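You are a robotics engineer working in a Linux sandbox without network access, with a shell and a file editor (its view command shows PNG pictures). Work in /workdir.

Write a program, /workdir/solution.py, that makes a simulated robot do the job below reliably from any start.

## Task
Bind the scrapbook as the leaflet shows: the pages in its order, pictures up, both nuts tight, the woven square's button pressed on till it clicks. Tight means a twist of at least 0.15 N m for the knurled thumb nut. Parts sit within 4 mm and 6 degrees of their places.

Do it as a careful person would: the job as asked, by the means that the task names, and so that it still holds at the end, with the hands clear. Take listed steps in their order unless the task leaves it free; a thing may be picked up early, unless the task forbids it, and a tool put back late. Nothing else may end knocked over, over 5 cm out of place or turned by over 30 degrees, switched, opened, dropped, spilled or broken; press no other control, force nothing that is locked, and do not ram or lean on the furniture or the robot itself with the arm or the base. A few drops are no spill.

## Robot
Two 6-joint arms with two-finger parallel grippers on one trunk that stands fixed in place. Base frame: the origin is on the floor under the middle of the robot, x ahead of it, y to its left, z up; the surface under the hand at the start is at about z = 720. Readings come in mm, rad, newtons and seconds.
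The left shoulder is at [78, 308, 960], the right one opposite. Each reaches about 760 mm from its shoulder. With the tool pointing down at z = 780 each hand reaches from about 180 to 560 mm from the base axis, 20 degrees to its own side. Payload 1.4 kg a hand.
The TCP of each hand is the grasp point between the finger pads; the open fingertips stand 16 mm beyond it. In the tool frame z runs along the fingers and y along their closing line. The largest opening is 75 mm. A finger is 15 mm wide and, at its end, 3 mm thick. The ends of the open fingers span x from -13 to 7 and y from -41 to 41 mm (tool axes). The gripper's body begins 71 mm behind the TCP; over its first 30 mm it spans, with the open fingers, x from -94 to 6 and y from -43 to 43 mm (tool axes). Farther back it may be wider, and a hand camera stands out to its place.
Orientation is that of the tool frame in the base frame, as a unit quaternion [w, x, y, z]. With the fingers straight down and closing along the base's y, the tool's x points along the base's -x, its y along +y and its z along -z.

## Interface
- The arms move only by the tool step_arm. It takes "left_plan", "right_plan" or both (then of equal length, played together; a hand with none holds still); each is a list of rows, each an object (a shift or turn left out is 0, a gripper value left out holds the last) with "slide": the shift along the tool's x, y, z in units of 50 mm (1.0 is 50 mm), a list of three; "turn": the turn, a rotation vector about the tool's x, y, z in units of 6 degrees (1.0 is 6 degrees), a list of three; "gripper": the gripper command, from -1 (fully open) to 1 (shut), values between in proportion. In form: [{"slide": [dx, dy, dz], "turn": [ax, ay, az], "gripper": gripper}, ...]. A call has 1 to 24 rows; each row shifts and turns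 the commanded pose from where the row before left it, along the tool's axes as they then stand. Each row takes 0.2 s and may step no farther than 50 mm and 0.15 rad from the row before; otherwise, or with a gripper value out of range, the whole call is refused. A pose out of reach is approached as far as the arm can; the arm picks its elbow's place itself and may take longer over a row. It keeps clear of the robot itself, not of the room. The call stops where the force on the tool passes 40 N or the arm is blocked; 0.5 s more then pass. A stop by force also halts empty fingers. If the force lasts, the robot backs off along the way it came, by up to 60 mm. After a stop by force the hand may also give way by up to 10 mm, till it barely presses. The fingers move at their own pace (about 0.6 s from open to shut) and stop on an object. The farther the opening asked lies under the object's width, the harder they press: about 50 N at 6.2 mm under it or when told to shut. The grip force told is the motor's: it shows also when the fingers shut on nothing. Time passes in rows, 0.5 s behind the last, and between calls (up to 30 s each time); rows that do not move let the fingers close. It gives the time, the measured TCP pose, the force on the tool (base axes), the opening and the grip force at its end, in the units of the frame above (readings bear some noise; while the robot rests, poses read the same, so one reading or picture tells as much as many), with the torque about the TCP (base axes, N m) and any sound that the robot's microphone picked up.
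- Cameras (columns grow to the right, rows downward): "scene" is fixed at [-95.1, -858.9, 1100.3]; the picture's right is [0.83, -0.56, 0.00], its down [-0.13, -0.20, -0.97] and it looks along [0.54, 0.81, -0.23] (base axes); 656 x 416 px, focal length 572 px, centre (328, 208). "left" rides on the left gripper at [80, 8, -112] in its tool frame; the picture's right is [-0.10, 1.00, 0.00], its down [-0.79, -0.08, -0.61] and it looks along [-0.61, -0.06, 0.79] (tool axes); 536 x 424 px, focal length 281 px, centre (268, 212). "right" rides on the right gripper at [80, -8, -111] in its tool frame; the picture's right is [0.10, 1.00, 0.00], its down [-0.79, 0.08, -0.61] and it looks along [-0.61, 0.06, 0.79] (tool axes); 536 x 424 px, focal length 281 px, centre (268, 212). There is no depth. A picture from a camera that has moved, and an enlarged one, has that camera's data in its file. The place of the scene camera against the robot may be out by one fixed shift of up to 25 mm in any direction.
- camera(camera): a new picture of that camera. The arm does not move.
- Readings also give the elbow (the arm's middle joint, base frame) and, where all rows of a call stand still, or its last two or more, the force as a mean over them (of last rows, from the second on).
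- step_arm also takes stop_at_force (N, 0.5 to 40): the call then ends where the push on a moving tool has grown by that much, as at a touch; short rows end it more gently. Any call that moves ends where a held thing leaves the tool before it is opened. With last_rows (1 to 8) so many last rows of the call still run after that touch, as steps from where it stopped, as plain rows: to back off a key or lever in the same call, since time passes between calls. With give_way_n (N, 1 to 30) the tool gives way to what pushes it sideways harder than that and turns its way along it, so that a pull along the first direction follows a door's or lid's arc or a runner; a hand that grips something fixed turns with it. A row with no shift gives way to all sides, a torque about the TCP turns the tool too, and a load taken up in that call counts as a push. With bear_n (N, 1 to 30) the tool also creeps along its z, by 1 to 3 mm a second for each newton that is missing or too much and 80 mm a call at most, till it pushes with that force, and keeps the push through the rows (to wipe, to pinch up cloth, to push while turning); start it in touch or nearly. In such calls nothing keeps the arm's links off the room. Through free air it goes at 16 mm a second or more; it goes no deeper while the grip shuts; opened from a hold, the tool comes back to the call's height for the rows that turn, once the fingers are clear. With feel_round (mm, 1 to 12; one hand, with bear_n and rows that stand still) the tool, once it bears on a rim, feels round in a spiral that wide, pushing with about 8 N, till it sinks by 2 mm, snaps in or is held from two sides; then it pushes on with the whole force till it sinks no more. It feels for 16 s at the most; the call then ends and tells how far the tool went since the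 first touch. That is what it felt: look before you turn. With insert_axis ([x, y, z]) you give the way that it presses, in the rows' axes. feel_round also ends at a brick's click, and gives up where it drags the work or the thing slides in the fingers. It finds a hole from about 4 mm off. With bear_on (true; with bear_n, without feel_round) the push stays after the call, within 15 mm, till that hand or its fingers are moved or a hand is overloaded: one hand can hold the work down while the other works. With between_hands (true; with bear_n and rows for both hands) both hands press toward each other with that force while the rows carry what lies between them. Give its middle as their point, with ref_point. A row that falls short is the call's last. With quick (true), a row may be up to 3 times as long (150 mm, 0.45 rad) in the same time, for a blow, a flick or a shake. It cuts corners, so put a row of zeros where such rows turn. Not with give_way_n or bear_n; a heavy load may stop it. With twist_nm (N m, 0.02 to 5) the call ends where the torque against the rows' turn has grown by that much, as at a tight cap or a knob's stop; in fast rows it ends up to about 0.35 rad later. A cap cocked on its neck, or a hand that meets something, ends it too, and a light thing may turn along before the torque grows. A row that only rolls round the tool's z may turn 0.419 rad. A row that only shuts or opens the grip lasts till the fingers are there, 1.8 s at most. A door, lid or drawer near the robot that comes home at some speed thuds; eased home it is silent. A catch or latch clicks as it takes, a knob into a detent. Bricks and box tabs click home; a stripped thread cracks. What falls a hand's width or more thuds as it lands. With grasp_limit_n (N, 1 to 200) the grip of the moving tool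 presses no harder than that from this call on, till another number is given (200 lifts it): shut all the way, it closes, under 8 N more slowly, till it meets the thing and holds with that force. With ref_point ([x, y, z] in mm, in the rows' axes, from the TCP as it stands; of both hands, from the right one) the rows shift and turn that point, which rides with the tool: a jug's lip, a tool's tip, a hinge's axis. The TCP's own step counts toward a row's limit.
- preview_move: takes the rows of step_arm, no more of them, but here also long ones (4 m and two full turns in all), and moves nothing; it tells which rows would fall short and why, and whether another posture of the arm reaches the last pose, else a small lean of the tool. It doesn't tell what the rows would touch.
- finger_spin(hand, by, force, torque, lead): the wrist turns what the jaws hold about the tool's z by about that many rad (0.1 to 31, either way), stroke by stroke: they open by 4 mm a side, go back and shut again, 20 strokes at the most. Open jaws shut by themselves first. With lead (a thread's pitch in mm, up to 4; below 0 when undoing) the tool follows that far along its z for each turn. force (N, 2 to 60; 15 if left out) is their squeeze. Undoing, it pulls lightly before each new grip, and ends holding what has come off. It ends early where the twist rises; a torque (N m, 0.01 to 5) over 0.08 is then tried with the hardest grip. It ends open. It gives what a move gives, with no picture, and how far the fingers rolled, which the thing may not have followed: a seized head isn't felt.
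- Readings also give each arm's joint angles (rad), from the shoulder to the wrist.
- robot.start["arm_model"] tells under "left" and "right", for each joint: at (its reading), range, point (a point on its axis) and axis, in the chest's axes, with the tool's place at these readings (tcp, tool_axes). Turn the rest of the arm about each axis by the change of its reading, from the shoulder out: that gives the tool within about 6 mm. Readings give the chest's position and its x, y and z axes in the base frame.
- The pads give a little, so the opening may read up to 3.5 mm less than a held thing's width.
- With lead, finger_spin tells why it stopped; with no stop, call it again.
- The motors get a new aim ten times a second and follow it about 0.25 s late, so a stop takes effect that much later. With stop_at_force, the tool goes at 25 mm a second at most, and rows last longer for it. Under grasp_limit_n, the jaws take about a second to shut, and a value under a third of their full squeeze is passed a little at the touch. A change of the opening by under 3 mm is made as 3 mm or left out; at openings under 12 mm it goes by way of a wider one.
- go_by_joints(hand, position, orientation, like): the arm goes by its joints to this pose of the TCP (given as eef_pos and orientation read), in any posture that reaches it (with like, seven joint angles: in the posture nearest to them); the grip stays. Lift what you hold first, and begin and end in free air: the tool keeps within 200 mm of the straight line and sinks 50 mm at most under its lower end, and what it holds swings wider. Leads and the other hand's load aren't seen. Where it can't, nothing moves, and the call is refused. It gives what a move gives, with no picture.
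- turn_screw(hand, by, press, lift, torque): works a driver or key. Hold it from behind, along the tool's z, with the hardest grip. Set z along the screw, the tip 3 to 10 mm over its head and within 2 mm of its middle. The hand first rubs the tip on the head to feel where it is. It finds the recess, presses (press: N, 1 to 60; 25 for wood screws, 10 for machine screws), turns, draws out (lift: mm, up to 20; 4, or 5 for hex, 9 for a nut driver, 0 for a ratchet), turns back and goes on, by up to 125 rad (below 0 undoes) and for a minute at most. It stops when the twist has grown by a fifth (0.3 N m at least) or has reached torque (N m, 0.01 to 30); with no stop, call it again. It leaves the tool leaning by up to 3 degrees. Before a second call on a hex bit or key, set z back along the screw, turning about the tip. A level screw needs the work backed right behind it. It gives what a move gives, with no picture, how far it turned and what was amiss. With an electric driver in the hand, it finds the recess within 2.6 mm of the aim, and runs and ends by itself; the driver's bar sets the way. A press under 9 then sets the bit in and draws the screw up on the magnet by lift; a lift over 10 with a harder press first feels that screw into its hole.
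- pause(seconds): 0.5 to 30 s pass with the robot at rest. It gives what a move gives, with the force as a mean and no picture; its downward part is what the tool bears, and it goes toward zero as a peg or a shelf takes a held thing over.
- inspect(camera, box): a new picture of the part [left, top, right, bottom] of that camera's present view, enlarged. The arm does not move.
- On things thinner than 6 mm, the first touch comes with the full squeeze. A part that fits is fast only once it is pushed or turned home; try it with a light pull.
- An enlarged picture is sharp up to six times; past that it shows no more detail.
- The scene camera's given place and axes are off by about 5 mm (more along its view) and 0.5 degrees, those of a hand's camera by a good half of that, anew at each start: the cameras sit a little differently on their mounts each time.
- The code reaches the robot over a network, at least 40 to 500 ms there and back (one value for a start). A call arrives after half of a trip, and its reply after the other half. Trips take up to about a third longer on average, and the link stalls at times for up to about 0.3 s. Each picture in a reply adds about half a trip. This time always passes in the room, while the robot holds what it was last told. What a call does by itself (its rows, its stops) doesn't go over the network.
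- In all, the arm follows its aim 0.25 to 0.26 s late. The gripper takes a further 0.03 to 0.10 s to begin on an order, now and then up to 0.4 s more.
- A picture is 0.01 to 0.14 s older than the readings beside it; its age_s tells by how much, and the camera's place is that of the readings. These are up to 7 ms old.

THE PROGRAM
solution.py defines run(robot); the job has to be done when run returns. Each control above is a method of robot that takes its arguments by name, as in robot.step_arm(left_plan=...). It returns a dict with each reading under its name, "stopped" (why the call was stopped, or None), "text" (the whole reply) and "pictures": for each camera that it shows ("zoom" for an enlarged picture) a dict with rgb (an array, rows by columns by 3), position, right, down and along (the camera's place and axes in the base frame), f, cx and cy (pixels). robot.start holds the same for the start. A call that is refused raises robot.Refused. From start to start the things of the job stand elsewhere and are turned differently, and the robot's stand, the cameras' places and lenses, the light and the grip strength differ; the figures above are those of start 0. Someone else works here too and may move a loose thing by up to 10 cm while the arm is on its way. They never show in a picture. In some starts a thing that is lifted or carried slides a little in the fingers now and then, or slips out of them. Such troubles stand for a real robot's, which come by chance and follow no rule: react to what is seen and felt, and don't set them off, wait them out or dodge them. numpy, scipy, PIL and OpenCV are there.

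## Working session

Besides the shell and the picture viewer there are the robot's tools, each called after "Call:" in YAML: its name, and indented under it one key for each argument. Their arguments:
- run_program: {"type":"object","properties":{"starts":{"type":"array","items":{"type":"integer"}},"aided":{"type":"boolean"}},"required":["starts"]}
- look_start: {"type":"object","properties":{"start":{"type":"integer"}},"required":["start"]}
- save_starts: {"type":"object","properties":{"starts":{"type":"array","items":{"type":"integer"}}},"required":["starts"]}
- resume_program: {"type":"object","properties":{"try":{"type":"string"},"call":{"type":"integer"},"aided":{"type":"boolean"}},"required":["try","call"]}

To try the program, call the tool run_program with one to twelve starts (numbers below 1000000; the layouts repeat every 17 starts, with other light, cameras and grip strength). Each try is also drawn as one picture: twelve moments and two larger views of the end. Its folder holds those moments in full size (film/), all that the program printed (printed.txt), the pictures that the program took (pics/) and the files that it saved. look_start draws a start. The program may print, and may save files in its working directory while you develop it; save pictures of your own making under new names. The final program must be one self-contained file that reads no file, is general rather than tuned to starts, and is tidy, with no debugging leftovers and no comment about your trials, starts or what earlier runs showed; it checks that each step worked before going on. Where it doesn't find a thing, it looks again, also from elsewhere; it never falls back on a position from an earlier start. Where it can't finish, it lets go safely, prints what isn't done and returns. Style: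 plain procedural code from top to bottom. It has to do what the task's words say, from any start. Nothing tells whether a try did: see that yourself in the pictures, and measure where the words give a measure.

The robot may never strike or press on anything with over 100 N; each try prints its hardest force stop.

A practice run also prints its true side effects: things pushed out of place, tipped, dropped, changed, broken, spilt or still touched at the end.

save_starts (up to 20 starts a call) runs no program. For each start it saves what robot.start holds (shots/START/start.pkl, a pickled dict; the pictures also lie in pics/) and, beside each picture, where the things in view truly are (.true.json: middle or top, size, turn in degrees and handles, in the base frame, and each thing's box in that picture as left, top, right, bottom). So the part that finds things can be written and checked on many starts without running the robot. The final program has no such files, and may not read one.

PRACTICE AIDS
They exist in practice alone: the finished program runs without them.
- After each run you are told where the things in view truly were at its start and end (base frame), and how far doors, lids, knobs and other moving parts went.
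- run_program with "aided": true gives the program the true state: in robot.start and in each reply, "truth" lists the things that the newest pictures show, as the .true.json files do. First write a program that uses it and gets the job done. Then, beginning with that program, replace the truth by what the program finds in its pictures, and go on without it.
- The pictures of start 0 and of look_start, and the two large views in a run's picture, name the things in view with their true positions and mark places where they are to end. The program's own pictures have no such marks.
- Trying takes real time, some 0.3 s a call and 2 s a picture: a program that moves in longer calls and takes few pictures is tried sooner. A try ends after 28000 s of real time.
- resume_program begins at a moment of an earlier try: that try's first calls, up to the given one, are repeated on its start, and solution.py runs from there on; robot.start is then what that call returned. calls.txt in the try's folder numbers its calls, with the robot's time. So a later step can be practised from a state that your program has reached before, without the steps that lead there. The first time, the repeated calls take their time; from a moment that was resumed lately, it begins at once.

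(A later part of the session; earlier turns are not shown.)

```bash
cd /workdir/src && cat s6_hold.py s7_pages.py
```

```text
# ---------------------------------------------------------------- holding a part under the other hand's eye

TILTS = (10, 15, 20, 25, 30, 35, 40, 45)
YAWS = np.arange(-130, 131, 10)


def note_held(hand, kind, pose):
    """Notes where in the hand a part is."""
    arm = world.arms[hand]
    arm.held = inv(tool(hand)) @ pose
    arm.load = placed(arm.held, points_of(SHAPES[kind])[::4])


def holds(hand):
    """Whether a hand has a part. One that has lost its part is noted as empty."""
    arm = world.arms[hand]
    if arm.load is not None and width(hand) < 0.3 * arm.grasped:
        note("LOST", hand, width(hand), arm.grasped)
        arm.load = None
    return arm.load is not None


def close_on(hand, kind, pose, size, force=200):
    """Shuts the fingers on a part that is `size` mm across, and notes it as held if they come to that."""
    world.arms[hand].grasped = grip(hand, 0, force)
    note("  grip", kind, width(hand), world.reading[hand + "_gripper_force"])
    if not size - 3.6 < width(hand) < size + 2.5:
        return False
    note_held(hand, kind, pose)
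    return True


def let_go(hand, opening, rise=45):
    aim_here(hand)
    grip(hand, opening)
    world.arms[hand].load = None
    glide(hand, within_reach(hand, shift(z=rise) @ tool(hand)), 7)


def holding(hand, pose):
    """The tool's pose at which the held part has this pose."""
    return pose @ inv(world.arms[hand].held)


def watch(hand, worker, points):
    """Sets a camera up to watch the points over the book, and finds how far its pose is off."""
    points = np.vstack([points, placed(world.book, points_of(BOOK)[::6])])
    offset = (-30, 150, 200) if hand == "left" else (20, -150, 190)
    if not look(hand, points, np.array(offset), np.vstack([worker, spheres_now(OTHER[hand])])):
        return False
    take(hand)
    picture = take(hand, around(BOOK, world.book, 3))
    seen, share = fit(BOOK, world.book, [picture], (3, 3, 3, 0.6, 0.6, 0.6), 4)
    world.correction = world.book @ inv(seen)
    note("watch", hand, "eye", (inv(world.book) @ picture.pose)[:3, 3].round(), "share %.2f" % share, gap(world.book, seen) * [1, 1, 1, 57, 57, 57])
    return share > 0.2


def closed_book(eye):
    """The closed book's outline in the front cover's frame: beyond the edges that face the eye, the back cover's."""
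    front, back = SHAPES["cover"][0], SimpleNamespace(**vars(BACK_COVER))
    back.points = placed(inv(world.cover) @ world.book, back.points)
    facing = [((placed(inv(world.cover), eye) - part.points) * part.normals).sum(1) > 0 for part in (front, back)]
    return [portion(front, lambda x, y: ~facing[0]), portion(back, lambda x, y: facing[1])]


def sight_cover(hand):
    """Finds, by the covers of the closed book, how far the pose of a hand's camera is off."""
    picture = take(hand, around(SHAPES["cover"], world.cover, 3))
    shape = [part for part in closed_book(picture.pose[:3, 3]) if len(part.points)]
    seen, share = fit(shape, world.cover, [picture], (2, 2, 1, 0.4, 0.4, 0.6), 6)
    world.correction = world.cover @ inv(seen) if share > 0.3 else np.eye(4)
    note("  cover %.2f" % share, gap(world.cover, seen) * [1, 1, 1, 57, 57, 57])


def observe(hand, shape, pose, spread, reach):
    """A part's pose near `pose` as the watching camera shows it, and the share of its outline that is seen."""
    picture = take(hand, around(shape, inv(world.correction) @ pose, 4 + reach))
    picture.pose = world.correction @ picture.pose
    return fit(shape, line_up(shape, pose, picture, reach), [picture], spread, max(1.2, reach / 4))


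def measure(hand, kind, reach):
    """The pose of the held part, or None: as the other hand's camera shows it or, over the front cover, its own.

    The part may have slid and turned between the pads, but it keeps flat to them.
    """
    held, eye = world.arms[hand].held, OTHER[hand] if world.cover is None else hand
    if not holds(hand):
        return None
    if eye == hand:
        sight_cover(hand)
    spread = np.r_[2, 2, 2, 0.7 + 3 * np.abs(held[1, :3])]
    for slip, reach in [(0, reach), *product((0, 6, -6, 12, -12, 20, -20), [14])]:
        guess = tool(hand) @ shift(z=8) @ turn(y=slip) @ shift(z=-8) @ held
        pose, share = observe(eye, SHAPES[kind], guess, spread, reach)
        note("  seen %.2f" % share, gap(np.eye(4), inv(world.book @ SPINE) @ pose) * [1, 1, 1, 57.3, 57.3, 57.3], "moved", gap(tool(hand) @ held, pose)[:3])
        if share > 0.58:
            note_held(hand, kind, pose)
            return pose
    return None


def dip(hand, pose, sink):
    """Lifts the tool and lowers it through a pose to `sink` mm below, every joint coming from the same side each time."""
    now = joints(hand)
    high, near, low = (solve(hand, shift(z=z) @ pose, now, True) for z in (11, 3.5, -sink))
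    if np.abs(high - now).max() > 0.25 or apart(arm_spheres(hand, low), spheres_now(OTHER[hand])) < 0:
        return False
    back = near - np.where(low >= near, 1, -1) * np.maximum(np.abs(near - high), 3 / LEVER)
    stops, rows = [now, high, back, back, near, near, low], [3, 1, 1, 4, 1, 7]
    return follow(hand, np.vstack([np.linspace(a, b, n + 1)[1:] for a, b, n in zip(stops, stops[1:], rows)]))


def thread_on(hand, kind, seat, sink, near=0.0):
    """Lowers the held part from the pose `seat`, where it meets the tips, by `sink` mm onto them.

    Where it lands more than `near` mm beside them and doesn't sink, the next dip makes up for the miss.
    """
    arm = world.arms[hand]
    search = np.vstack([[0, 0], [0, 0], [0, 0], circle(0.6, 5), circle(1.2, 7)[::-1]])
    for _ in range(3):
        glide(hand, holding(hand, shift(z=14) @ seat), 6)
        if measure(hand, kind, 9) is None or measure(hand, kind, 3) is None:
            return False
        held, lead = arm.held, np.zeros(6)
        for count, aside in enumerate(search):
            aim = shift(*aside) @ seat
            if not dip(hand, moved(aim, lead) @ inv(held), sink):
                return False
            pose = measure(hand, kind, 5)
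            if pose is not None and 1.6 < seat[2, 3] - pose[2, 3] < 0.6 * sink:
                glide(hand, holding(hand, shift(z=-sink) @ seat), 1.5, force=(0, 0, -1.5))
                pose = measure(hand, kind, 5)
            if pose is None:
                return False
            note("  dip", count, aside, lead[[0, 1, 5]] * [1, 1, 57], np.array(world.reading[hand + "_contact_force"]))
            if seat[2, 3] - pose[2, 3] > 3 or norm(gap(seat, pose)[:2]) < near:
                return True
            if norm(gap(held, arm.held) * [1, 1, 1, 40, 40, 40]) > 5:
                break
            lead += gap(pose, aim) * [1, 1, 0, 0, 0, 1] * (0.8 if count == 0 else 0.5)
    return False


def wobble(hand, pose, force):
    """Bears down at a pose of the tool and rubs by 2 mm to all sides."""
    angles = joints(hand)
    for x, y in [*circle(2, 5)[[0, 2, 4, 1, 3]], (0, 0)]:
        follow(hand, [solve(hand, shift(x, y) @ pose, angles, True)] * 3, force=(0, 0, -force))
        note("  rub", gap(pose, tool(hand))[:3], world.reading[hand + "_contact_force"])


def level(pose):
    return shift(*pose[:3, 3]) @ turn(z=heading(pose))


def pinch(tilt, below):
    """The tool's pose on a part: closing along the part's y, leaning toward its x, the tips `below` its underside."""
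    return shift(z=-below) @ turn(y=-tilt) @ DOWN @ shift(-7 if tilt > 8 else -2, 0, -16)


def suits(hand, pose, opening):
    """Above nought where the open hand can stand at a pose and somewhat over it; 1 at the best."""
    postures = [solve(hand, shift(z=z) @ pose) for z in (0, 40)]
    if any(angles is None for angles in postures):
        return -1
    fingers, body = np.split(arm_spheres(hand, postures[0], opening), [2 * len(FINGER)])
    under = [name for name in world.boxes if box_distances(placed(pose, [[2, 0, 16]]) - [0, 0, 8], set(world.boxes) - {name}) < 0]
    return min(*(ease(hand, angles) for angles in postures), room(fingers, under) / 10, (room(body, ["loose things"]) - 5) / 30)


def best_yaw(hand, poses, hold, opening, yaws=YAWS):
    """How well a part can be gripped in all its poses at best, and the yaw by which they are turned for that."""
    return max((min(suits(hand, pose @ turn(z=yaw) @ hold, opening) for pose in poses) - abs(yaw) / 1e4, yaw) for yaw in yaws)


def pick_up(hand, kind, pose, hold, size, force):
    """Takes a lying part, `size` mm across, with the tool at the pose `hold` on it."""
    shape = SHAPES[kind]
    if not travel(hand, solve(hand, shift(z=40) @ level(pose) @ hold), size + 14, within=1.5):
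        return False
    take(hand)
    close = take(hand, around(shape, pose, 12))
    seen, share = fit(shape, line_up(shape, level(pose), close, 8), [close], (4, 4, 2, 0.5, 0.5, 2), 1.5)
    note("  near %.2f" % share, gap(pose, seen) * [1, 1, 1, 57, 57, 57])
    if share < 0.6:
        return False
    grasp = level(seen) @ hold
    glide(hand, shift(z=14) @ grasp, 7, within=2)
    glide(hand, grasp, 3, within=1.5)
    if not close_on(hand, kind, level(seen), size, force):
        let_go(hand, size + 14)
        return False
    glide(hand, shift(z=50) @ grasp, 7)
    return holds(hand)


def set_down(hand):
    """Lays what a hand holds on a free spot of the table."""
    arm, pose = world.arms[hand], tool(hand)
    spheres = arm_spheres(hand, joints(hand), load=arm.load)
    lowered = shift(z=TABLE + 1 - (spheres[:, 2] - spheres[:, 3]).min()) @ pose
    goals = [shift(*(placed(world.book, [x, y, 0]) - placed(pose, arm.load.mean(0)))[:2]) @ lowered
             for x, y in product((-110, 100, -70, 0), (-60, 20, 100, 160, -125))]
    for goal in goals:
        angles = solve(hand, goal)
        if angles is None or ease(hand, angles) < 0:
            continue
        if room(arm_spheres(hand, angles, load=arm.load), ("table", "loose things")) > 3:
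            if travel(hand, solve(hand, shift(z=45) @ goal)):
                glide(hand, goal, 5)
                break
    let_go(hand, min(width(hand) + 20, FULL_OPENING))


# ---------------------------------------------------------------- the pile on the posts

THREAD_END = 27.6  # the height of the posts' shoulders, on which a part may hang


def on_spine(height, tilt=0):
    """The pose of a part on the posts."""
    return world.book @ SPINE @ shift(z=height) @ turn(x=-tilt)


def lies_low(pose):
    """Whether a part on the posts has come down to the pile."""
    return gap(world.book, pose)[2] < min(world.stack + 3.5, THREAD_END - 1)


def rub_down():
    """Rubs between the posts with shut fingertips, to free a part that hangs on them."""
    spot, rise = on_spine(world.stack + 1), shift(z=TIP + 15 - world.stack)
    plans = [(*best_yaw(hand, [shift(z=5) @ spot], pinch(tilt, 0), 0), hand, tilt) for hand, tilt in product(HANDS, TILTS)]
    worth, yaw, hand, tilt = max(plans, key=lambda plan: plan[0] - plan[3] / 100)
    touch = spot @ turn(z=yaw) @ pinch(tilt, 0)
    if worth > 0 and travel(hand, solve(hand, rise @ touch), 0, within=1.5):
        glide(hand, touch, 2)
        wobble(hand, touch, 3)
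        let_go(hand, 0, rise[2, 3])


def joins_pile(hand, kind):
    """Checks that the part just let go lies on the pile, rubs it down if it hangs, and counts it in."""
    rest, eye, watching = on_spine(world.stack), OTHER[hand], True
    for count in range(5):
        if count > 1:
            rub_down()
        if count > 0:
            park(OTHER[eye])
            watching = watch(eye, np.zeros((0, 4)), placed(rest, points_of(SHAPES[kind])[::5]))
        pose, share = observe(eye, SHAPES[kind], rest, (1, 1, 3, 2, 2, 1), 5)
        note("laid %.2f" % share, gap(rest, pose) * [1, 1, 1, 57, 57, 57])
        if watching and share > 0.55 and norm(gap(rest, pose)[:2]) < 3.5 and lies_low(pose):
            if kind == "cover":
                world.cover = shift(*gap(rest, pose)[:2]) @ rest @ turn(z=heading(inv(rest) @ pose))
            world.stack += 1.7 if kind in PAGES else 3
            put_box("book", world.book, (-48, -80, 0), (48, 67, world.stack))
            return True
        eye = OTHER[eye] if count == 2 else eye
    return False


# ---------------------------------------------------------------- pages

ALONG_PAGE = turn(x=-90) @ turn(z=180)
PAGE_GRIPS = [shift(-5, -82, 2.5) @ turn(z=-lean) @ ALONG_PAGE for lean in (17, 8, 28)]
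PAGE_TILT = 26.5


def laying_down():
    """Poses of the open right hand that let a page's fore edge slide off its lower finger, and take it away."""
    return [world.book @ shift(-3, y, world.stack + z) @ turn(x=-tilt) @ ALONG_PAGE @ shift(0, FULL_OPENING / 2, -16)
            for y, z, tilt in ((-52, 9, 50), (-94, 6, 58), (-100, 70, 58))]


def pull_out(foot):
    """Lifts what the right hand holds out of its slot, leaning it about `foot` only where the reach asks for it."""
    start, pull = tool("right"), 0
    for _ in range(10):
        rise = gap(start, tool("right"))[2]
        note("lifted", width("right"), pull, world.reading["right_contact_force"], gap(start, tool("right")) * [1, 1, 1, 57, 57, 57])
        if rise > 24 or not holds("right"):
            break
        glide("right", within_reach("right", shift(z=rise + 10) @ start, foot, 0), 4, force=(0, 0, pull))
        pull = pull + 2.5 if gap(start, tool("right"))[2] < rise + 3 else pull / 2
    else:
        glide("right", start, 4)
        world.arms["right"].load = None
    return holds("right")


def take_page(colour):
    """Takes a page out of the rack with the right hand and holds it beside the rack."""
    page = find_in_rack(colour)
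    if page is None:
        return False
    page = shift(*page[:3, 3]) @ turn(z=heading(world.book)) @ UPRIGHT
    hold = max(PAGE_GRIPS, key=lambda hold: comfort("right", shift(-25, 0, 30) @ page @ hold))
    foot = placed(inv(hold), [0, 0, 0])
    grasp = within_reach("right", page @ hold, foot, 0.02)
    if not travel("right", solve("right", within_reach("right", shift(z=80) @ grasp)), 22, within=1.5):
        return False
    glide("right", within_reach("right", shift(z=30) @ grasp, least=0.1), 8)
    glide("right", grasp, 6, within=2)
    if not close_on("right", colour, tool("right") @ inv(hold), 5) or not pull_out(foot):
        let_go("right", 22, 60)
        return False
    swung = about(shift(z=4) @ tool("right"), [0, 0, -166], world.book @ turn(x=36) @ inv(world.book))
    glide("right", within_reach("right", swung), 12)
    return holds("right")


def place_page(hand, colour):
    """Hooks the held page's holes on the posts and lets it slide down."""
    seat = on_spine(TIP, PAGE_TILT)
    worker = np.vstack([arm_spheres(hand, solve(hand, pose, nearest=True), FULL_OPENING)
                        for pose in (holding(hand, seat), laying_down()[0])])
    if not (travel(hand, solve(hand, holding(hand, shift(0, -45, 70) @ seat)))
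            and watch(OTHER[hand], worker, placed(seat, points_of(SHAPES[colour])[::5]))
            and thread_on(hand, colour, seat, 6.5)):
        return False
    grip(hand, FULL_OPENING)
    world.arms[hand].load = None
    for pose in laying_down():
        glide(hand, pose, 6)
    return True


# ---------------------------------------------------------------- spacers and front cover

PEG = shift(0, -66, 3)  # the foot of the peg, in the cover's frame
PEG_HEIGHT = 9.0


def best_pinch(hand, poses, below, at=np.eye(4)):
    """Of the ways to pinch a part at its spot `at`, the most upright one that has all its poses well in reach."""
    return max((at @ pinch(tilt, below) for tilt in (10, 15, 20, 25, 30, 35)),
               key=lambda hold: min(comfort(hand, shift(z=40) @ pose @ hold) for pose in poses))


def bring_over(hand, kind, seat):
    """Carries the held part to above its seat, and sets the camera that is to watch it."""
    worker = arm_spheres(hand, solve(hand, holding(hand, seat), nearest=True), width(hand) + 10)
    if world.cover is not None:
        park(OTHER[hand])
    if not travel(hand, solve(hand, holding(hand, shift(z=45) @ seat))):
        return False
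    if world.cover is None:
        return watch(OTHER[hand], worker, placed(seat, points_of(SHAPES[kind])[::5]))
    take(hand)
    glide(hand, holding(hand, shift(z=20) @ seat), 6)
    sight_cover(hand)
    return holds(hand)


def place_flat(hand, kind):
    """Threads the held part on the posts, lowers it to the pile and lets it go."""
    seat, rest = on_spine(TIP), on_spine(world.stack)
    if not bring_over(hand, kind, seat) or not thread_on(hand, kind, seat, 7):
        return False
    if kind == "spacer":
        glide(hand, holding(hand, shift(z=4.5) @ rest), 3)
    else:
        glide(hand, holding(hand, shift(z=-1) @ rest), 2, force=(0, 0, -2))
        for _ in range(3):
            pose = measure(hand, kind, 3)
            if pose is None or lies_low(pose):
                break
            wobble(hand, holding(hand, rest), 2.5)
    let_go(hand, width(hand) + 10, TIP + 25 - world.stack)
    return True


def take_spacer(kind):
    poses = grid(world.book @ shift(z=-4), np.arange(15, 66, 2.5), np.arange(100, 335, 1.5), np.arange(-8, 9, 4))
    spacer = find_lying(kind, poses, ((40, 200), (40, 280), (40, 140)), 0.7)
    if spacer is None:
        return False
    return pick_up("left", kind, spacer, best_pinch("left", (spacer, on_spine(TIP)), 3.5), 16, 20)


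def lay_out_cover():
    """Takes the front cover out of the rack by its peg and lays it on the emptied rack."""
    shape, hold = SHAPES["cover"][:1], PEG @ turn(z=-90) @ shift(-2, 0, 1.5) @ turn(y=30) @ DOWN @ shift(3, 0, -16)
    cover = find_in_rack("cover")
    if cover is None:
        return False
    cover = shift(*cover[:3, 3]) @ turn(z=heading(world.book)) @ UPRIGHT
    if not travel("right", solve("right", cover @ hold @ shift(z=-45)), 30, within=1.5):
        return False
    close = take("right")
    cover, share = fit(shape, line_up(shape, cover, close, 6), [close], (4, 2, 4, 1, 1, 1), 2)
    note("  near %.2f" % share, gap(world.book @ UPRIGHT, cover) * [1, 1, 1, 57, 57, 57])
    if share < 0.35:
        return False
    cover = shift(*cover[:3, 3]) @ turn(z=heading(world.book)) @ UPRIGHT
    glide("right", cover @ hold @ shift(z=-14), 7, within=2)
    glide("right", cover @ hold, 3, within=1.5)
    if not close_on("right", "cover", cover, 8) or not pull_out((0, 0, 0)):
        let_go("right", 30, 0)
        glide("right", tool("right") @ shift(z=-45), 7)
        return False
    world.boxes.pop("cover")
    glide("right", shift(-20, 0, 45) @ tool("right"), 10)
    rest = world.book @ shift(0, -225, RACK_TOP) @ SPINE
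    if travel("right", solve("right", holding("right", shift(z=50) @ rest))):
        glide("right", holding("right", shift(z=1) @ rest), 5)
        let_go("right", 30)
    else:
        set_down("right")
    return True


def take_cover(kind):
    """Takes the front cover by its peg. The wrist can't turn it from the rack to the posts without laying it down."""
    if world.boxes.pop("pages", None):
        put_box("cover", world.book, (100, -280, 0), (120, -170, 122))
    if "cover" in world.boxes and not lay_out_cover():
        return False
    poses = grid(world.book @ shift(0, -225, RACK_TOP), np.arange(-40, 41, 2), np.arange(-30, 31, 2), np.arange(-15, 16, 3), SPINE)
    cover = find_lying(kind, poses, ((0, -225), (-40, -200)), 0.6)
    if cover is None:
        return False
    return pick_up("right", kind, cover, best_pinch("right", (cover, on_spine(TIP)), -1.5, PEG), 8, 200)
```

```bash
cd /workdir/src && cat s8_nuts.py s9_top.py dev.py t_full.py; cat ../mk.sh ../v1.py ../off.py ../ed.py
```

```text
# ---------------------------------------------------------------- nuts

TIGHT = 0.27  # N m beyond what it takes to turn the free nut; the task asks for 0.15
ROUND_GRIPS = {tilt: shift(-1) @ pinch(tilt, -3.2) for tilt in TILTS}


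def on_post(height):
    """The pose of a nut on the post whose turn it is."""
    return on_spine(height) @ shift(*HOLES[world.nuts])


def take_round(kind):
    """Takes a nut or the button off the table, with the hand and the grip that suit its place too."""
    part = find_loose(kind)
    if part is None:
        return False
    place, size, force = (on_post(TIP - 6), 25, 30) if kind == "nut" else (on_peg(3), 24, 200)
    plans = []
    for hand, (tilt, hold) in product(HANDS, ROUND_GRIPS.items()):
        worth, yaw = best_yaw(hand, [part], hold, size + 14)
        if worth > 0:
            plans.append((min(worth + 0.2, best_yaw(hand, [place], hold, size + 10)[0]) - tilt / 100, hand, yaw, tilt))
    if not plans:
        return False
    _, hand, yaw, tilt = max(plans)
    note(kind, "plan", max(plans))
    return pick_up(hand, kind, part @ turn(z=yaw), ROUND_GRIPS[tilt], size, force)


def turned_to_suit(hand, seat):
    """The seat of the round part in a hand, turned as suits that hand best."""
    return seat @ turn(z=best_yaw(hand, [shift(z=-6) @ seat], inv(world.arms[hand].held), width(hand) + 10)[1])


def place_nut(hand, kind):
    """Sets the held nut on its post, where it catches."""
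    seat = turned_to_suit(hand, on_post(TIP + 1))
    if not bring_over(hand, kind, seat):
        return False
    post, share = observe(hand, [rod(None, 4.8, -2, -9, (0, 0))], seat, (0.7, 0.7, 0.01, 0.01, 0.01, 0.01), 2)
    note("post %.2f" % share, gap(seat, post)[:3], heading(seat))
    if not thread_on(hand, kind, shift(*gap(seat, post)[:2]) @ seat if share > 0.3 else seat, 8):
        return False
    let_go(hand, 36, 30)
    put_box(HOLES[world.nuts], on_post(world.stack), (-10, -10, 0), (10, 10, 12))
    return True


def sweep(hand, hold):
    """The yaws between which a hand can turn the nut, the higher one first."""
    good = [suits(hand, on_post(world.stack) @ turn(z=yaw) @ hold, 36) > 0.3 for yaw in YAWS]
    runs = [(first, last) for first in range(len(YAWS)) for last in range(first, min(first + 13, len(YAWS)))
            if all(good[first:last + 1])]
    first, last = max(runs, key=lambda run: (run[1] - run[0], -abs(YAWS[run[0]] + YAWS[run[1]])), default=(0, 0))
    return YAWS[last], YAWS[first]


def sight_nut(hand, nut):
    """A nut's pose near `nut` as a hand's camera has it, or None."""
    world.correction = np.eye(4)
    for reach in (4, 8):
        pose, share = observe(hand, SHAPES["nut"], nut, (1.5, 1.5, 1.5, 1, 1, 0.01), reach)
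        note("  nut %.2f" % share, gap(world.book @ SPINE, pose) * [1, 1, 1, 57, 57, 57])
        if share > 0.5:
            return shift(*pose[:3, 3]) @ turn(z=heading(world.book))
    return None


def swing(hand, nut, hold, yaws, **options):
    """Turns the hand round a nut's axis, through these yaws."""
    path = [joints(hand)]
    for yaw in yaws:
        path.append(solve(hand, nut @ turn(z=yaw) @ hold, path[-1], True))
    return follow(hand, path[1:], **options)


def twist(hand, nut):
    """The torque (N m) against a clockwise turn round the nut's axis, with the joints' friction in it."""
    lever = (tool(hand)[:3, 3] - nut[:3, 3]) / 1000
    return (np.cross(lever, world.reading[hand + "_contact_force"]) + world.reading[hand + "_torque"])[2]


def tighten(hand, nut, hold, high, low, friction):
    """Turns a seated nut on in small steps till it is tight or the stroke ends, and gives the twist reached."""
    twists, yaw = [0, 0, 0], high
    while yaw > low + 4 and np.mean(twists[-3:]) < TIGHT:
        yaw -= 4 if twists[-1] < TIGHT / 2 else 2
        if not swing(hand, nut, hold, [yaw] * 2, force=(0, 0, -3)):
            break
        twists.append(twist(hand, nut) - friction)
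    note("  tighten", yaw - high, "friction %.3f" % friction, np.array(twists[3:]))
    return np.mean(twists[-3:])


def screw_down(hand, kind):
    """Runs the nut down stroke by stroke till the twist rises, then tightens it."""
    plans = [(*sweep(other, hold), other, tilt) for other, (tilt, hold) in product(HANDS, ROUND_GRIPS.items())]
    high, low, hand, tilt = max(plans, key=lambda plan: plan[0] - plan[1] - plan[3] + 4 * (plan[2] == hand))
    note("turning", hand, tilt, high, low)
    hold, nut = ROUND_GRIPS[tilt], on_post(TIP - 5)
    park(OTHER[hand])
    if high - low < 20 or not travel(hand, solve(hand, shift(z=25) @ nut @ turn(z=high) @ hold), 36):
        return False
    take(hand)
    seated, reached, idle = False, 0, [0.07]
    for _ in range(11 * 360 // (high - low)):
        nut = sight_nut(hand, nut)
        if nut is None:
            break
        glide(hand, nut @ turn(z=high) @ hold, 3, within=1.5)
        if grip(hand, 0, 200 if seated else 25) < 20:
            break
        if seated:
            reached = tighten(hand, nut, hold, high, low, np.median(idle))
            seated = reached > TIGHT / 2
        elif swing(hand, nut, hold, high + (low - high) * eased((high - low) // 6), force=(0, 0, -2.5), twist_nm=0.1):
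            idle.append(twist(hand, nut))
            seated = idle[-1] > np.median(idle) + 0.12
            note("stroke twist %.3f" % idle[-1], world.reading[hand + "_contact_force"], gap(nut, tool(hand) @ inv(hold))[:3])
        else:
            seated = True
        if reached >= TIGHT:
            break
        aim_here(hand)
        grip(hand, 36)
        yaw = heading(inv(nut) @ tool(hand) @ inv(hold))
        swing(hand, nut, hold, yaw + (high - yaw) * eased(int(abs(high - yaw) / 6.5) + 1))
    let_go(hand, 36, 30)
    if reached < TIGHT:
        return False
    world.nuts += 1
    print(f"Nut {world.nuts} is tight: {reached:.2f} N m.")
    sight_cover(hand)
    pose, share = observe(hand, SHAPES[kind], shift(*HOLES[world.nuts - 1]) @ on_spine(world.stack), (1, 1, 1.5, 1, 1, 0.01), 4)
    note("nut end %.2f" % share, gap(world.book @ SPINE, pose) * [1, 1, 1, 57, 57, 57])
    return True


# ---------------------------------------------------------------- woven square and button

def on_peg(height):
    """The pose of a part on the front cover's peg."""
    return world.cover @ PEG @ shift(z=height)


def take_square(kind):
    """Takes the woven square lightly by its edges, off its stand or, where it lies askew, off the cover."""
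    poses = np.vstack([grid(world.book @ shift(z=-2), np.arange(-95, -55, 2), np.arange(260, 300, 2), np.arange(-12, 13, 4)),
                       grid(on_peg(0), np.arange(-20, 21, 2), np.arange(-20, 21, 2), np.arange(-44, 45, 4))])
    square = find_lying(kind, poses, ((-75, 280), (0, -15), (-75, 240)), 0.6)
    if square is None:
        return False
    below = 2.5 if square[2, 3] < world.cover[2, 3] - 10 else -0.5
    plans = [(*best_yaw(hand, [level(square), on_peg(6)], pinch(tilt, below), 70, (-90, 0, 90)), hand, tilt)
             for hand, tilt in product(HANDS, TILTS)]
    worth, yaw, hand, tilt = max(plans, key=lambda plan: plan[0] - plan[3] / 500)
    note("square plan", worth, yaw, hand, tilt)
    return pick_up(hand, kind, square, turn(z=yaw) @ pinch(tilt, below), 54, 6)


def lies_on_peg(hand, kind, height):
    """Whether a hand's camera shows a part in its place on the peg, `height` mm over the cover."""
    for _ in range(2):
        sight_cover(hand)
        pose, share = observe(hand, SHAPES[kind], on_peg(height), (1, 1, 3, 2, 2, 3), 4)
        away = gap(on_peg(height), pose)
        note("on peg", kind, "%.2f" % share, away * [1, 1, 1, 57, 57, 57])
        if share > 0.5:
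            return norm(away[:2]) < 3.5 and away[2] < 2.5 and (kind == "button" or abs(np.degrees(away[5])) < 4)
        look(hand, around(SHAPES["square"], on_peg(0)), np.array([-60, 0, 190]))
    return False


def place_square(hand, kind):
    seat = on_peg(PEG_HEIGHT)
    if not bring_over(hand, kind, seat) or not thread_on(hand, kind, seat, 5.5):
        return False
    let_go(hand, 66, 30)
    return lies_on_peg(hand, kind, 0)


def press_home(hand):
    """Presses the held button straight down, harder and harder, till it is heard to snap."""
    start = tool(hand)
    for force in (4, 7, 10, 13):
        here = shift(z=gap(start, tool(hand))[2]) @ start
        follow(hand, [solve(hand, here, joints(hand), True)] * 4, force=(0, 0, -force))
        note("push", force, gap(start, tool(hand)) * [1, 1, 1, 57, 57, 57], world.reading[hand + "_contact_force"])
        if "snap" in world.sounds:
            return True
    down = list(-tool_at(hand, world.arms[hand].aim)[2, :3])
    for force in (12, 16, 20, 25, 30):
        heed(world.robot.step_arm(**{hand + "_plan": [{}] * 14}, bear_n=force, insert_axis=down))
        note("bear", force, gap(start, tool(hand)) * [1, 1, 1, 57, 57, 57], world.reading[hand + "_contact_force"], world.reading.get("heard"), world.reading["stopped"])
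        if "snap" in world.sounds or world.reading["stopped"]:
            break
    aim_here(hand)
    return "snap" in world.sounds


def place_button(hand, kind):
    seat = turned_to_suit(hand, on_peg(PEG_HEIGHT))
    world.sounds = ""
    if not (bring_over(hand, kind, seat) and thread_on(hand, kind, seat, 5, near=1) and press_home(hand)):
        return False
    let_go(hand, 36, 30)
    return True


def button_sits(hand, kind):
    return lies_on_peg(hand, kind, 3) and lies_on_peg(hand, "square", 0)


# ---------------------------------------------------------------- the job

def bind(kind, fetch, place, finish):
    """Fetches a part and brings it to its place, trying again where a step fails; then finishes and checks it."""
    for _ in range(5):
        note("----", kind)
        if not any(holds(hand) for hand in HANDS) and not fetch(kind):
            continue
        hand = next(hand for hand in HANDS if holds(hand))
        if place(hand, kind):
            return finish is None or finish(hand, kind)
    return False


def run(robot):
    steps = []
    for colour in PAGES:
        steps += [(colour, take_page, place_page, joins_pile), ("spacer", take_spacer, place_flat, joins_pile)]
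    steps += [("cover", take_cover, place_flat, joins_pile), *[("nut", take_round, place_nut, screw_down)] * 2,
              ("square", take_square, place_square, None), ("button", take_round, place_button, button_sits)]
    begin(robot)
    try:
        if find_book() and learn_arms():
            find_leaflet_end()
            while steps and bind(*steps[0]):
                steps.pop(0)
    except robot.Refused as refusal:
        print("The robot refused a move:", refusal)
    for hand in HANDS:
        if holds(hand):
            set_down(hand)
    for hand in HANDS:
        park(hand)
    names = [kind + " page" * (kind in PAGES) for kind, *_ in steps]
    print("Not done: " + ", ".join(names) + "." if steps else "The scrapbook is bound.")
# ---- development hooks (not part of the final program)
import pickle, os, time as _time
np.set_printoptions(precision=2, suppress=True, linewidth=200)
DEV = SimpleNamespace(calls=0, pics=0, keep=True)
_take = take
def take(hand, around=None):
    p = _take(hand, around); DEV.pics += 1; p.n = DEV.pics
    if DEV.keep:
        cv2.imwrite('p%03d.png' % p.n, np.uint8(np.clip(p.rgb, 0, 255))[..., ::-1])
        pickle.dump(dict({k: v for k, v in vars(p).items() if k not in ('rgb', 'open')}, open=np.packbits(p.open > .5), shape=p.open.shape,
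                         reading={k: v for k, v in world.reading.items() if k not in ('pictures', 'text', 'arm_model')}, truth=DEV.truth), open('p%03d.pkl' % p.n, 'wb'))
    return p
class Counted:
    def __init__(s, r): s._r = r; s.start = r.start; s.Refused = r.Refused; DEV.truth = r.start.get('truth')
    def __getattr__(s, k):
        f = getattr(s._r, k)
        def g(**kw):
            DEV.calls += 1; o = f(**kw)
            if 'truth' in o and k in ('camera', 'inspect'): DEV.truth = o['truth']
            return o
        return g
_fit = fit
def fit(shape, pose, pictures, spread, reach):
    out = _fit(shape, pose, pictures, spread, reach)
    if DEV.keep and hasattr(pictures[0], 'n'):
        pickle.dump((shape, pose, [p.pose for p in pictures], spread, reach, out), open('f%03d.pkl' % pictures[0].n, 'wb'))
    return out
_calibrate = calibrate
def calibrate(s):
    world.sightings = s; _calibrate(s)
DEV.log = []
_send = send
def send(hand, aims, opening=None, **options):
    ok = _send(hand, aims, opening, **options); r = world.reading; q = motor_angles(hand)
    if ok: DEV.log.append((hand, world.arms[hand].aim.copy(), q, jacobian(hand, q)[1], r[hand + '_contact_force'], r[hand + '_torque'], r['time']))
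    return ok
def checkpoint(name):
    d = {k: v for k, v in vars(world).items() if k != 'robot'}
    pickle.dump((d, world.robot.start, DEV.calls, DEV.pics), open('ck_%s.pkl' % name, 'wb'))
    pickle.dump(DEV.log, open('log.pkl', 'wb'))
    note('checkpoint', name, 'call', DEV.calls)
def restore(robot, path):
    d, start, DEV.calls, DEV.pics = pickle.load(open(path, 'rb'))
    vars(world).update(d); world.robot = Counted(robot); world.robot.start = start
def note(*a):
    with open('notes.txt', 'a') as f: print('%4.0f p%03d' % (world.reading['time'], DEV.pics), *a, file=f)

def resume(robot):
    import glob
    now = robot.start
    best = None
    for line in open('/workdir/cks.txt'):
        path = line.strip()
        d = pickle.load(open(path, 'rb'))[0]['reading']
        cost = abs(d['time'] - now['time']) / 50 + sum(norm(np.subtract(d[h + '_eef_pos'], now[h + '_eef_pos'])) for h in HANDS)
        if not best or cost < best[0]: best = cost, path
    print('resume', best, now['time'])
    restore(robot, best[1])
    return best[1]
_bind, _run, _find_leaflet_end = bind, run, find_leaflet_end
def bind(kind, *a):
    ok = _bind(kind, *a); DEV.step = getattr(DEV, 'step', 0) + 1
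    checkpoint('%02d%s' % (DEV.step, kind))
    return ok
def find_leaflet_end():
    DEV.keep = True; _find_leaflet_end(); checkpoint('00cal')
def run(robot):
    DEV.keep = False
    _run(Counted(robot))
    print('t %.0f' % world.reading['time'], 'calls', DEV.calls)
#!/bin/bash
cd /workdir; cat src/s[0-9]_*.py src/dev.py src/$1 > solution.py; python3 -m py_compile solution.py
import sys
from off import *
g=lib(0); f=sys.argv[1]; ims=[]
for n in map(int,sys.argv[2:]):
    p=pic(f,n)
    try:
        shape,pose,poses,spread,reach,out=pickle.load(open('%s/f%03d.pkl'%(f,n),'rb')); p.pose=poses[0]
        im=overlay(g,p,shape,out[0])
    except FileNotFoundError: im=np.uint8(np.clip(p.rgb,0,255))[...,::-1].copy()
    cv2.putText(im,str(n),(5,15),0,.5,(0,255,255),1); ims.append(im)
show(ims,min(3,len(ims)) if len(ims)!=4 else 2)
import sys,pickle,numpy as np
from types import SimpleNamespace
def load(files,start=13):
    g={}
    exec(''.join(open('/workdir/src/'+f).read() for f in files),g)
    st=pickle.load(open('/workdir/shots/%d/start.pkl'%start,'rb'))
    w=g['world']; w.robot=SimpleNamespace(start=st,go_by_joints=lambda **k:st,Refused=KeyError); w.reading=st; w.arms={h:g['make_arm'](h) for h in g['HANDS']}
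    np.set_printoptions(precision=2,suppress=True,linewidth=200)
    return g
import cv2
def pic(folder,n):
    d=pickle.load(open('%s/p%03d.pkl'%(folder,n),'rb')); p=SimpleNamespace(**d)
    p.rgb=np.float32(cv2.imread('%s/p%03d.png'%(folder,n))[...,::-1]); p.open=np.float32(np.unpackbits(d['open'])[:d['shape'][0]*d['shape'][1]].reshape(d['shape'])); return p
def lib(start=13):
    import glob,os
    return load([os.path.basename(f) for f in sorted(glob.glob('/workdir/src/s[0-9]_*.py'))],start)
def state(g,folder,name='cal'):
    d,start,_,_=pickle.load(open('%s/ck_%s.pkl'%(folder,name),'rb')); vars(g['world']).update(d); g['world'].robot=SimpleNamespace(start=start); return g['world']
def overlay(g,p,shape,pose,reach=1.0,im=None):
    im=np.uint8(np.clip(p.rgb,0,255))[...,::-1].copy() if im is None else im
    for part in shape:
        P,A,F,C=g['trace'](part,pose,p,reach)
        for u,v,c in zip(g['project'](p,P),g['project'](p,P+A*F[:,None]),C):
            cv2.circle(im,tuple(np.int32((u-.5)*16).tolist()),12,(255,255,255),-1,cv2.LINE_AA,4)
            if c>.3: cv2.circle(im,tuple(np.int32((v-.5)*16).tolist()),12,(0,0,255),-1,cv2.LINE_AA,4)
    return im
def rect(g,p,pose,xr,yr,res=0.2):
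    xs=np.arange(xr[0],xr[1],res)+res/2; ys=np.arange(yr[1],yr[0],-res)-res/2
    X,Y=np.meshgrid(xs,ys); P=g['placed'](pose,np.stack([X,Y,0*X],-1)); uv=g['project'](p,P)
    return g['pixels_at'](p.rgb,uv),g['pixels_at'](p.open,uv)
def ruled(im,xr,yr,res=0.2,stepmm=10):
    im=np.uint8(np.clip(im,0,255))[...,::-1].copy()
    for x in range(int(np.ceil(xr[0]/stepmm))*stepmm,int(xr[1]),stepmm):
        u=int(round((x-xr[0])/res)); cv2.line(im,(u,0),(u,8),(255,255,255),1); cv2.putText(im,str(x),(u-8,20),0,.35,(255,255,255),1)
        for y in range(int(np.ceil(yr[0]/stepmm))*stepmm,int(yr[1]),stepmm):
            v=int(round((yr[1]-y)/res)); cv2.circle(im,(u,v),1,(255,255,255),-1)
    for y in range(int(np.ceil(yr[0]/stepmm))*stepmm,int(yr[1]),stepmm):
        v=int(round((yr[1]-y)/res)); cv2.putText(im,str(y),(2,v+4),0,.35,(255,255,255),1)
    return im
def recal(g,f):
    """old dataset -> new calibration"""
    w=state(g,f); old=w.book; S=[]; w.reading=w.robot.start
    for h in g['HANDS']:
        a=w.arms[h]; a.base=np.eye(4); a.offsets=a.errors[:6]; a.give=a.errors[6:9]; a.lens=g['step'](a.errors[9:])
    import glob
    P=[pic(f,n+1) for n in range(len(glob.glob(f+'/p*.pkl')))]
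    for p in P[:-16]:
        if p.f<400: continue
        p.pose=g['true_camera'](p.hand,p.read); B,sh=g['fit']([g['BACK_COVER']],old,[p],(5,5,5,2,2,2),4); B,sh=g['fit'](g['BOOK'],B,[p],(15,15,15,4,4,4),2.5)
        if sh>.5: S.append((p.hand,p.read,np.linalg.inv(p.pose)@B))
    w.errors=np.zeros(42); g['calibrate'](S)
    for p in P: p.pose=g['true_camera'](p.hand,p.read)
    print(f,len(S),w.book[:3,3],g['heading'](w.book),np.sqrt((w.misses**2).mean(0)))
    return w,P
def show(ims,cols,out='/tmp/m.png',size=(536,424)):
    ims=[cv2.resize(i if i.dtype==np.uint8 else np.uint8(np.clip(i,0,255))[...,::-1],size) for i in ims]
    while len(ims)%cols: ims.append(0*ims[0])
    cv2.imwrite(out,np.vstack([np.hstack(ims[i:i+cols]) for i in range(0,len(ims),cols)]))
def bundle(g,model,v,S,P,its=4,reach=1.2,spread=(8,8,8,3,3,3)):
    """fit dimensions v of model(v) to pictures S with poses P"""
    v=np.array(v,float); outline=g['outline']
    for it in range(its):
        sh=model(v); A=[];b=[]; alt=[model(v+1e-3*np.eye(len(v))[j]) for j in range(len(v))]; shares=[]
        for i,p in enumerate(S):
            P[i],share=g['fit'](sh,P[i],[p],spread,reach); shares.append(share); rows=[];F=[];C=[]
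            for k,part in enumerate(sh):
                pts,ac=outline(part,P[i],p.pose[:3,3]); t=g['trace'](part,P[i],p,reach)
                if not len(t[0]): continue
                idx=[np.abs(pts-q).sum(1).argmin() for q in t[0]]
                d=[((outline(m[k],P[i],p.pose[:3,3])[0]-pts)*ac).sum(1)[idx]/1e-3 if len(m[k].points)==len(pts) else np.zeros(len(idx)) for m in alt]
                rows.append(np.c_[np.array(d).T,t[1],np.cross(t[0]-P[i][:3,3],t[1])]);F.append(t[2]);C.append(t[3])
            R=np.vstack(rows);F=np.concatenate(F);C=np.concatenate(C); w=np.sqrt(C/(1+(F/(reach/2))**2)**2)
            R=R*w[:,None];F=F*w; Q,_=np.linalg.qr(R[:,-6:]); A.append(R[:,:-6]-Q@(Q.T@R[:,:-6])); b.append(F-Q@(Q.T@F))
        A=np.vstack(A);b=np.concatenate(b); v=v+np.linalg.solve(A.T@A+.3*np.eye(len(v)),A.T@b)
    print(v,'rms %.3f share %.2f'%(b.std(),np.mean(shares))); return v
def sub(f,a,b):
    s=open('/workdir/src/'+f).read(); assert s.count(a)==1,(f,s.count(a),a); open('/workdir/src/'+f,'w').write(s.replace(a,b))
def between(f,a,b,new):
    s=open('/workdir/src/'+f).read(); i=s.index(a); j=s.index(b,i) if b else len(s); open('/workdir/src/'+f,'w').write(s[:i]+new+s[j:])
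```

```bash
cd /workdir && sed -n '/checkpoint 12nut/,$p' runs/032_start102/notes.txt | cut -c1-220 | head -150
```

```text
1613 p216 checkpoint 12nut call 772
1613 p216 ---- nut
1618 p218 nut score 0.51 share 0.67 [ 77.23 -81.41 -16.63   0.05   0.     0.  ]
1624 p220 nut score 0.75 share 0.86 [ 81.16 -79.03 -16.92  -0.04   0.01  -0.  ]
1624 p220 nut plan (np.float64(0.9), 'right', np.int64(-50), 10)
1640 p222   near 0.90 [-0.58 -2.79  0.43  0.08 -0.05  0.  ]
1648 p222   grip nut 22.3 28.1
1657 p224   cover 0.75 [ 0.02 -0.89  0.35 -0.2  -0.15 -0.23]
1657 p225 post 0.51 [-1.62  0.11 -1.06] -0.5227877227661248
1659 p226   cover 0.73 [-0.68  0.52  0.27 -0.19 -0.1  -0.1 ]
1659 p227   seen 0.86 [27.09  2.49 51.89  0.2  -0.17  0.04] moved [ 1.11  2.7  -0.78]
1659 p228   cover 0.73 [-0.6   0.52  0.34 -0.19 -0.09 -0.1 ]
1659 p229   seen 0.86 [27.07  2.5  51.62  0.31 -0.25  0.04] moved [-0.03  0.02 -0.27]
1666 p230   cover 0.70 [-0.73  0.26  0.09 -0.26 -0.03 -0.05]
1666 p231   seen 0.86 [26.15 -0.81 37.93 -0.14  0.06  0.14] moved [0.34 0.21 0.36]
1666 p231   dip 0 [0. 0.] [0. 0. 0.] [ 0.2 -1.2  5.4]
1671 p232   cover 0.69 [-0.74  0.2   0.13 -0.28 -0.03 -0.04]
1671 p233   seen 0.85 [26.42  1.23 37.97  0.15 -0.07 -0.21] moved [-0.13  0.28 -0.18]
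1671 p233   dip 1 [0. 0.] [ 0.19  0.72 -0.11] [0.9 0.  6.3]
1676 p234   cover 0.70 [-0.68  0.24  0.14 -0.28 -0.04 -0.06]
1676 p235   seen 0.86 [26.37  0.28 37.87  0.18 -0.22  0.14] moved [-0.14 -0.13 -0.22]
1676 p235   dip 2 [0. 0.] [ 0.17  0.15 -0.01] [ 1.1 -0.6  6.6]
1681 p236   cover 0.70 [-0.76  0.    0.14 -0.28 -0.02 -0.06]
1681 p237   seen 0.86 [25.64  0.49 37.94  0.16 -0.16 -0.21] moved [0.05 0.05 0.25]
1681 p237   dip 3 [0.49 0.35] [ 0.17  0.06 -0.07] [-0.9 -0.7  5.3]
1687 p238   cover 0.70 [-0.81  0.18  0.1  -0.28 -0.01 -0.04]
1687 p239   seen 0.86 [26.92  1.65 37.93  0.38 -0.45  0.14] moved [ 0.3  -0.11  0.17]
1687 p239   dip 4 [-0.19  0.57] [0.78 0.04 0.03] [2.  0.2 6.8]
1692 p240   cover 0.71 [-0.81  0.28  0.05 -0.29 -0.03 -0.05]
1692 p241   seen 0.86 [24.38  0.12 37.85  0.08 -0.07 -0.1 ] moved [-0.1   0.23 -0.11]
1692 p241   dip 5 [-0.6  0. ] [ 0.41 -0.45 -0.04] [-0.2 -0.5  4.9]
1697 p242   cover 0.71 [-0.81  0.1   0.09 -0.29 -0.03 -0.05]
1697 p243   seen 0.86 [25.11  0.07 37.86  0.2  -0.4   0.02] moved [-0.04 -0.1   0.05]
1697 p243   dip 6 [-0.19 -0.57] [ 1.12 -0.48  0.01] [ 0.  -0.9  5.9]
1702 p244   cover 0.70 [-1.01  0.13 -0.1  -0.24 -0.02  0.01]
1702 p245   seen 0.86 [26.85 -0.03 37.75  0.3  -0.35  0.02] moved [0.28 0.01 0.02]
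1702 p245   dip 7 [ 0.49 -0.35] [ 1.66 -0.76  0.  ] [ 0.8 -0.2  5.5]
1708 p246   cover 0.70 [-0.83 -0.07  0.01 -0.24 -0.02  0.01]
1708 p247   seen 0.86 [26.15 -0.3  37.81  0.27 -0.43  0.13] moved [-0.06 -0.04 -0.23]
1708 p247   dip 8 [ 1.08 -0.52] [ 1.66 -0.87 -0.01] [-1.3 -1.7  5.1]
1713 p248   cover 0.71 [-0.71  0.16  0.05 -0.28 -0.02 -0.05]
1713 p249   seen 0.86 [25.94 -0.32 37.85  0.17 -0.28 -0.21] moved [-0.01  0.1   0.1 ]
1713 p249   dip 9 [ 0.27 -1.17] [ 2.32 -0.93 -0.07] [ 0.4 -0.8  4. ]
1718 p250   cover 0.71 [-0.7  -0.09  0.08 -0.25 -0.04 -0.03]
1718 p251   seen 0.86 [25.13 -0.53 37.84  0.15 -0.12 -0.09] moved [-0.07  0.21  0.08]
1718 p251   dip 10 [-0.75 -0.94] [ 2.68 -1.31  0.03] [ 0.3 -0.4  5. ]
1724 p252   cover 0.70 [-0.82  0.1   0.23 -0.32 -0.03 -0.06]
1724 p253   seen 0.86 [25.68  0.47 37.99  0.3  -0.52 -0.09] moved [-0.19 -0.24  0.21]
1724 p253   dip 11 [-1.2  0. ] [ 2.93 -1.47  0.08] [1.  0.4 5.2]
1729 p254   cover 0.69 [-0.69  0.12  0.16 -0.31 -0.03 -0.02]
1729 p255   seen 0.85 [25.47  1.44 37.95  0.2  -0.28  0.02] moved [0.05 0.03 0.02]
1729 p255   dip 12 [-0.75  0.94] [ 2.68 -1.66  0.12] [ 0.  -0.3  4.3]
1734 p256   cover 0.69 [-0.58  0.14  0.2  -0.3  -0.04 -0.06]
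1734 p257   seen 0.86 [25.67  1.4  37.89  0.16 -0.29 -0.22] moved [-0.19  0.18  0.02]
1734 p257   dip 13 [0.27 1.17] [ 2.75 -1.87  0.12] [ 0.2 -0.2  6.4]
1739 p258   cover 0.70 [-1.12  0.13  0.34 -0.3  -0.05  0.16]
1739 p259   seen 0.85 [28.02  0.24 32.91  0.11 -0.55  0.01] moved [ 0.64 -0.25 -0.48]
1739 p259   dip 14 [1.08 0.52] [ 3.23 -1.94  0.22] [0.8 0.  0.8]
1745 p259 turning right 10 60 -60
1750 p261   nut 0.86 [27.15  1.44 33.18 -0.18  0.11  0.  ]
1765 p261 stroke twist 0.039 [1.9, 0.9, 2.6] [ 2.82 -5.6   0.49]
1775 p262   nut 0.86 [27.34  1.78 33.36 -0.21 -0.04 -0.  ]
1791 p262 stroke twist 0.085 [3.5, 2.2, 0.9] [ 2.52 -5.13 -1.46]
1800 p263   nut 0.85 [27.29  1.92 33.39 -0.18 -0.14 -0.  ]
1816 p263 stroke twist 0.072 [1.8, 0.5, 1.0] [ 0.96 -3.79 -1.82]
1826 p264   nut 0.85 [27.29  1.9  32.78 -0.17 -0.04 -0.  ]
1838 p264 stroke twist 0.030 [1.5, 0.0, 1.4] [ 1.36 -4.32 -1.3 ]
1848 p265   nut 0.85 [27.54  1.84 32.64 -0.19 -0.08 -0.  ]
1863 p265 stroke twist 0.066 [4.8, 0.6, 1.4] [ 2.17 -4.62 -0.3 ]
1872 p266   nut 0.86 [27.07  1.94 32.31 -0.23 -0.08 -0.  ]
1886 p266 stroke twist 0.075 [1.7, 1.3, 2.0] [ 1.72 -4.   -1.6 ]
1896 p267   nut 0.85 [27.37  2.03 32.12 -0.24 -0.01 -0.  ]
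1910 p267 stroke twist 0.064 [4.5, 1.4, 1.5] [ 1.87 -4.07 -1.39]
1920 p268   nut 0.85 [27.9   1.59 32.01 -0.19 -0.09 -0.  ]
1935 p268 stroke twist 0.024 [-0.6, -0.5, 1.1] [ 1.58 -4.91 -0.63]
1944 p269   nut 0.84 [27.74  1.69 32.01 -0.23 -0.07 -0.  ]
1959 p269 stroke twist 0.056 [1.8, 0.5, 1.4] [ 2.41 -5.56 -1.62]
1968 p270   nut 0.84 [27.25  1.72 31.37 -0.29 -0.06 -0.  ]
1984 p270 stroke twist 0.022 [2.2, 1.6, 1.2] [ 1.81 -5.45 -1.46]
1994 p271   nut 0.83 [27.24  1.72 31.4  -0.23  0.02 -0.  ]
2008 p271 stopped: stopped in row 24 (right hand): the torque grew by the amount asked; the commanded pose is now the measured one
2016 p272   nut 0.84 [27.65  1.53 31.04 -0.24 -0.    0.  ]
2028 p272 checkpoint 13nut call 964
```

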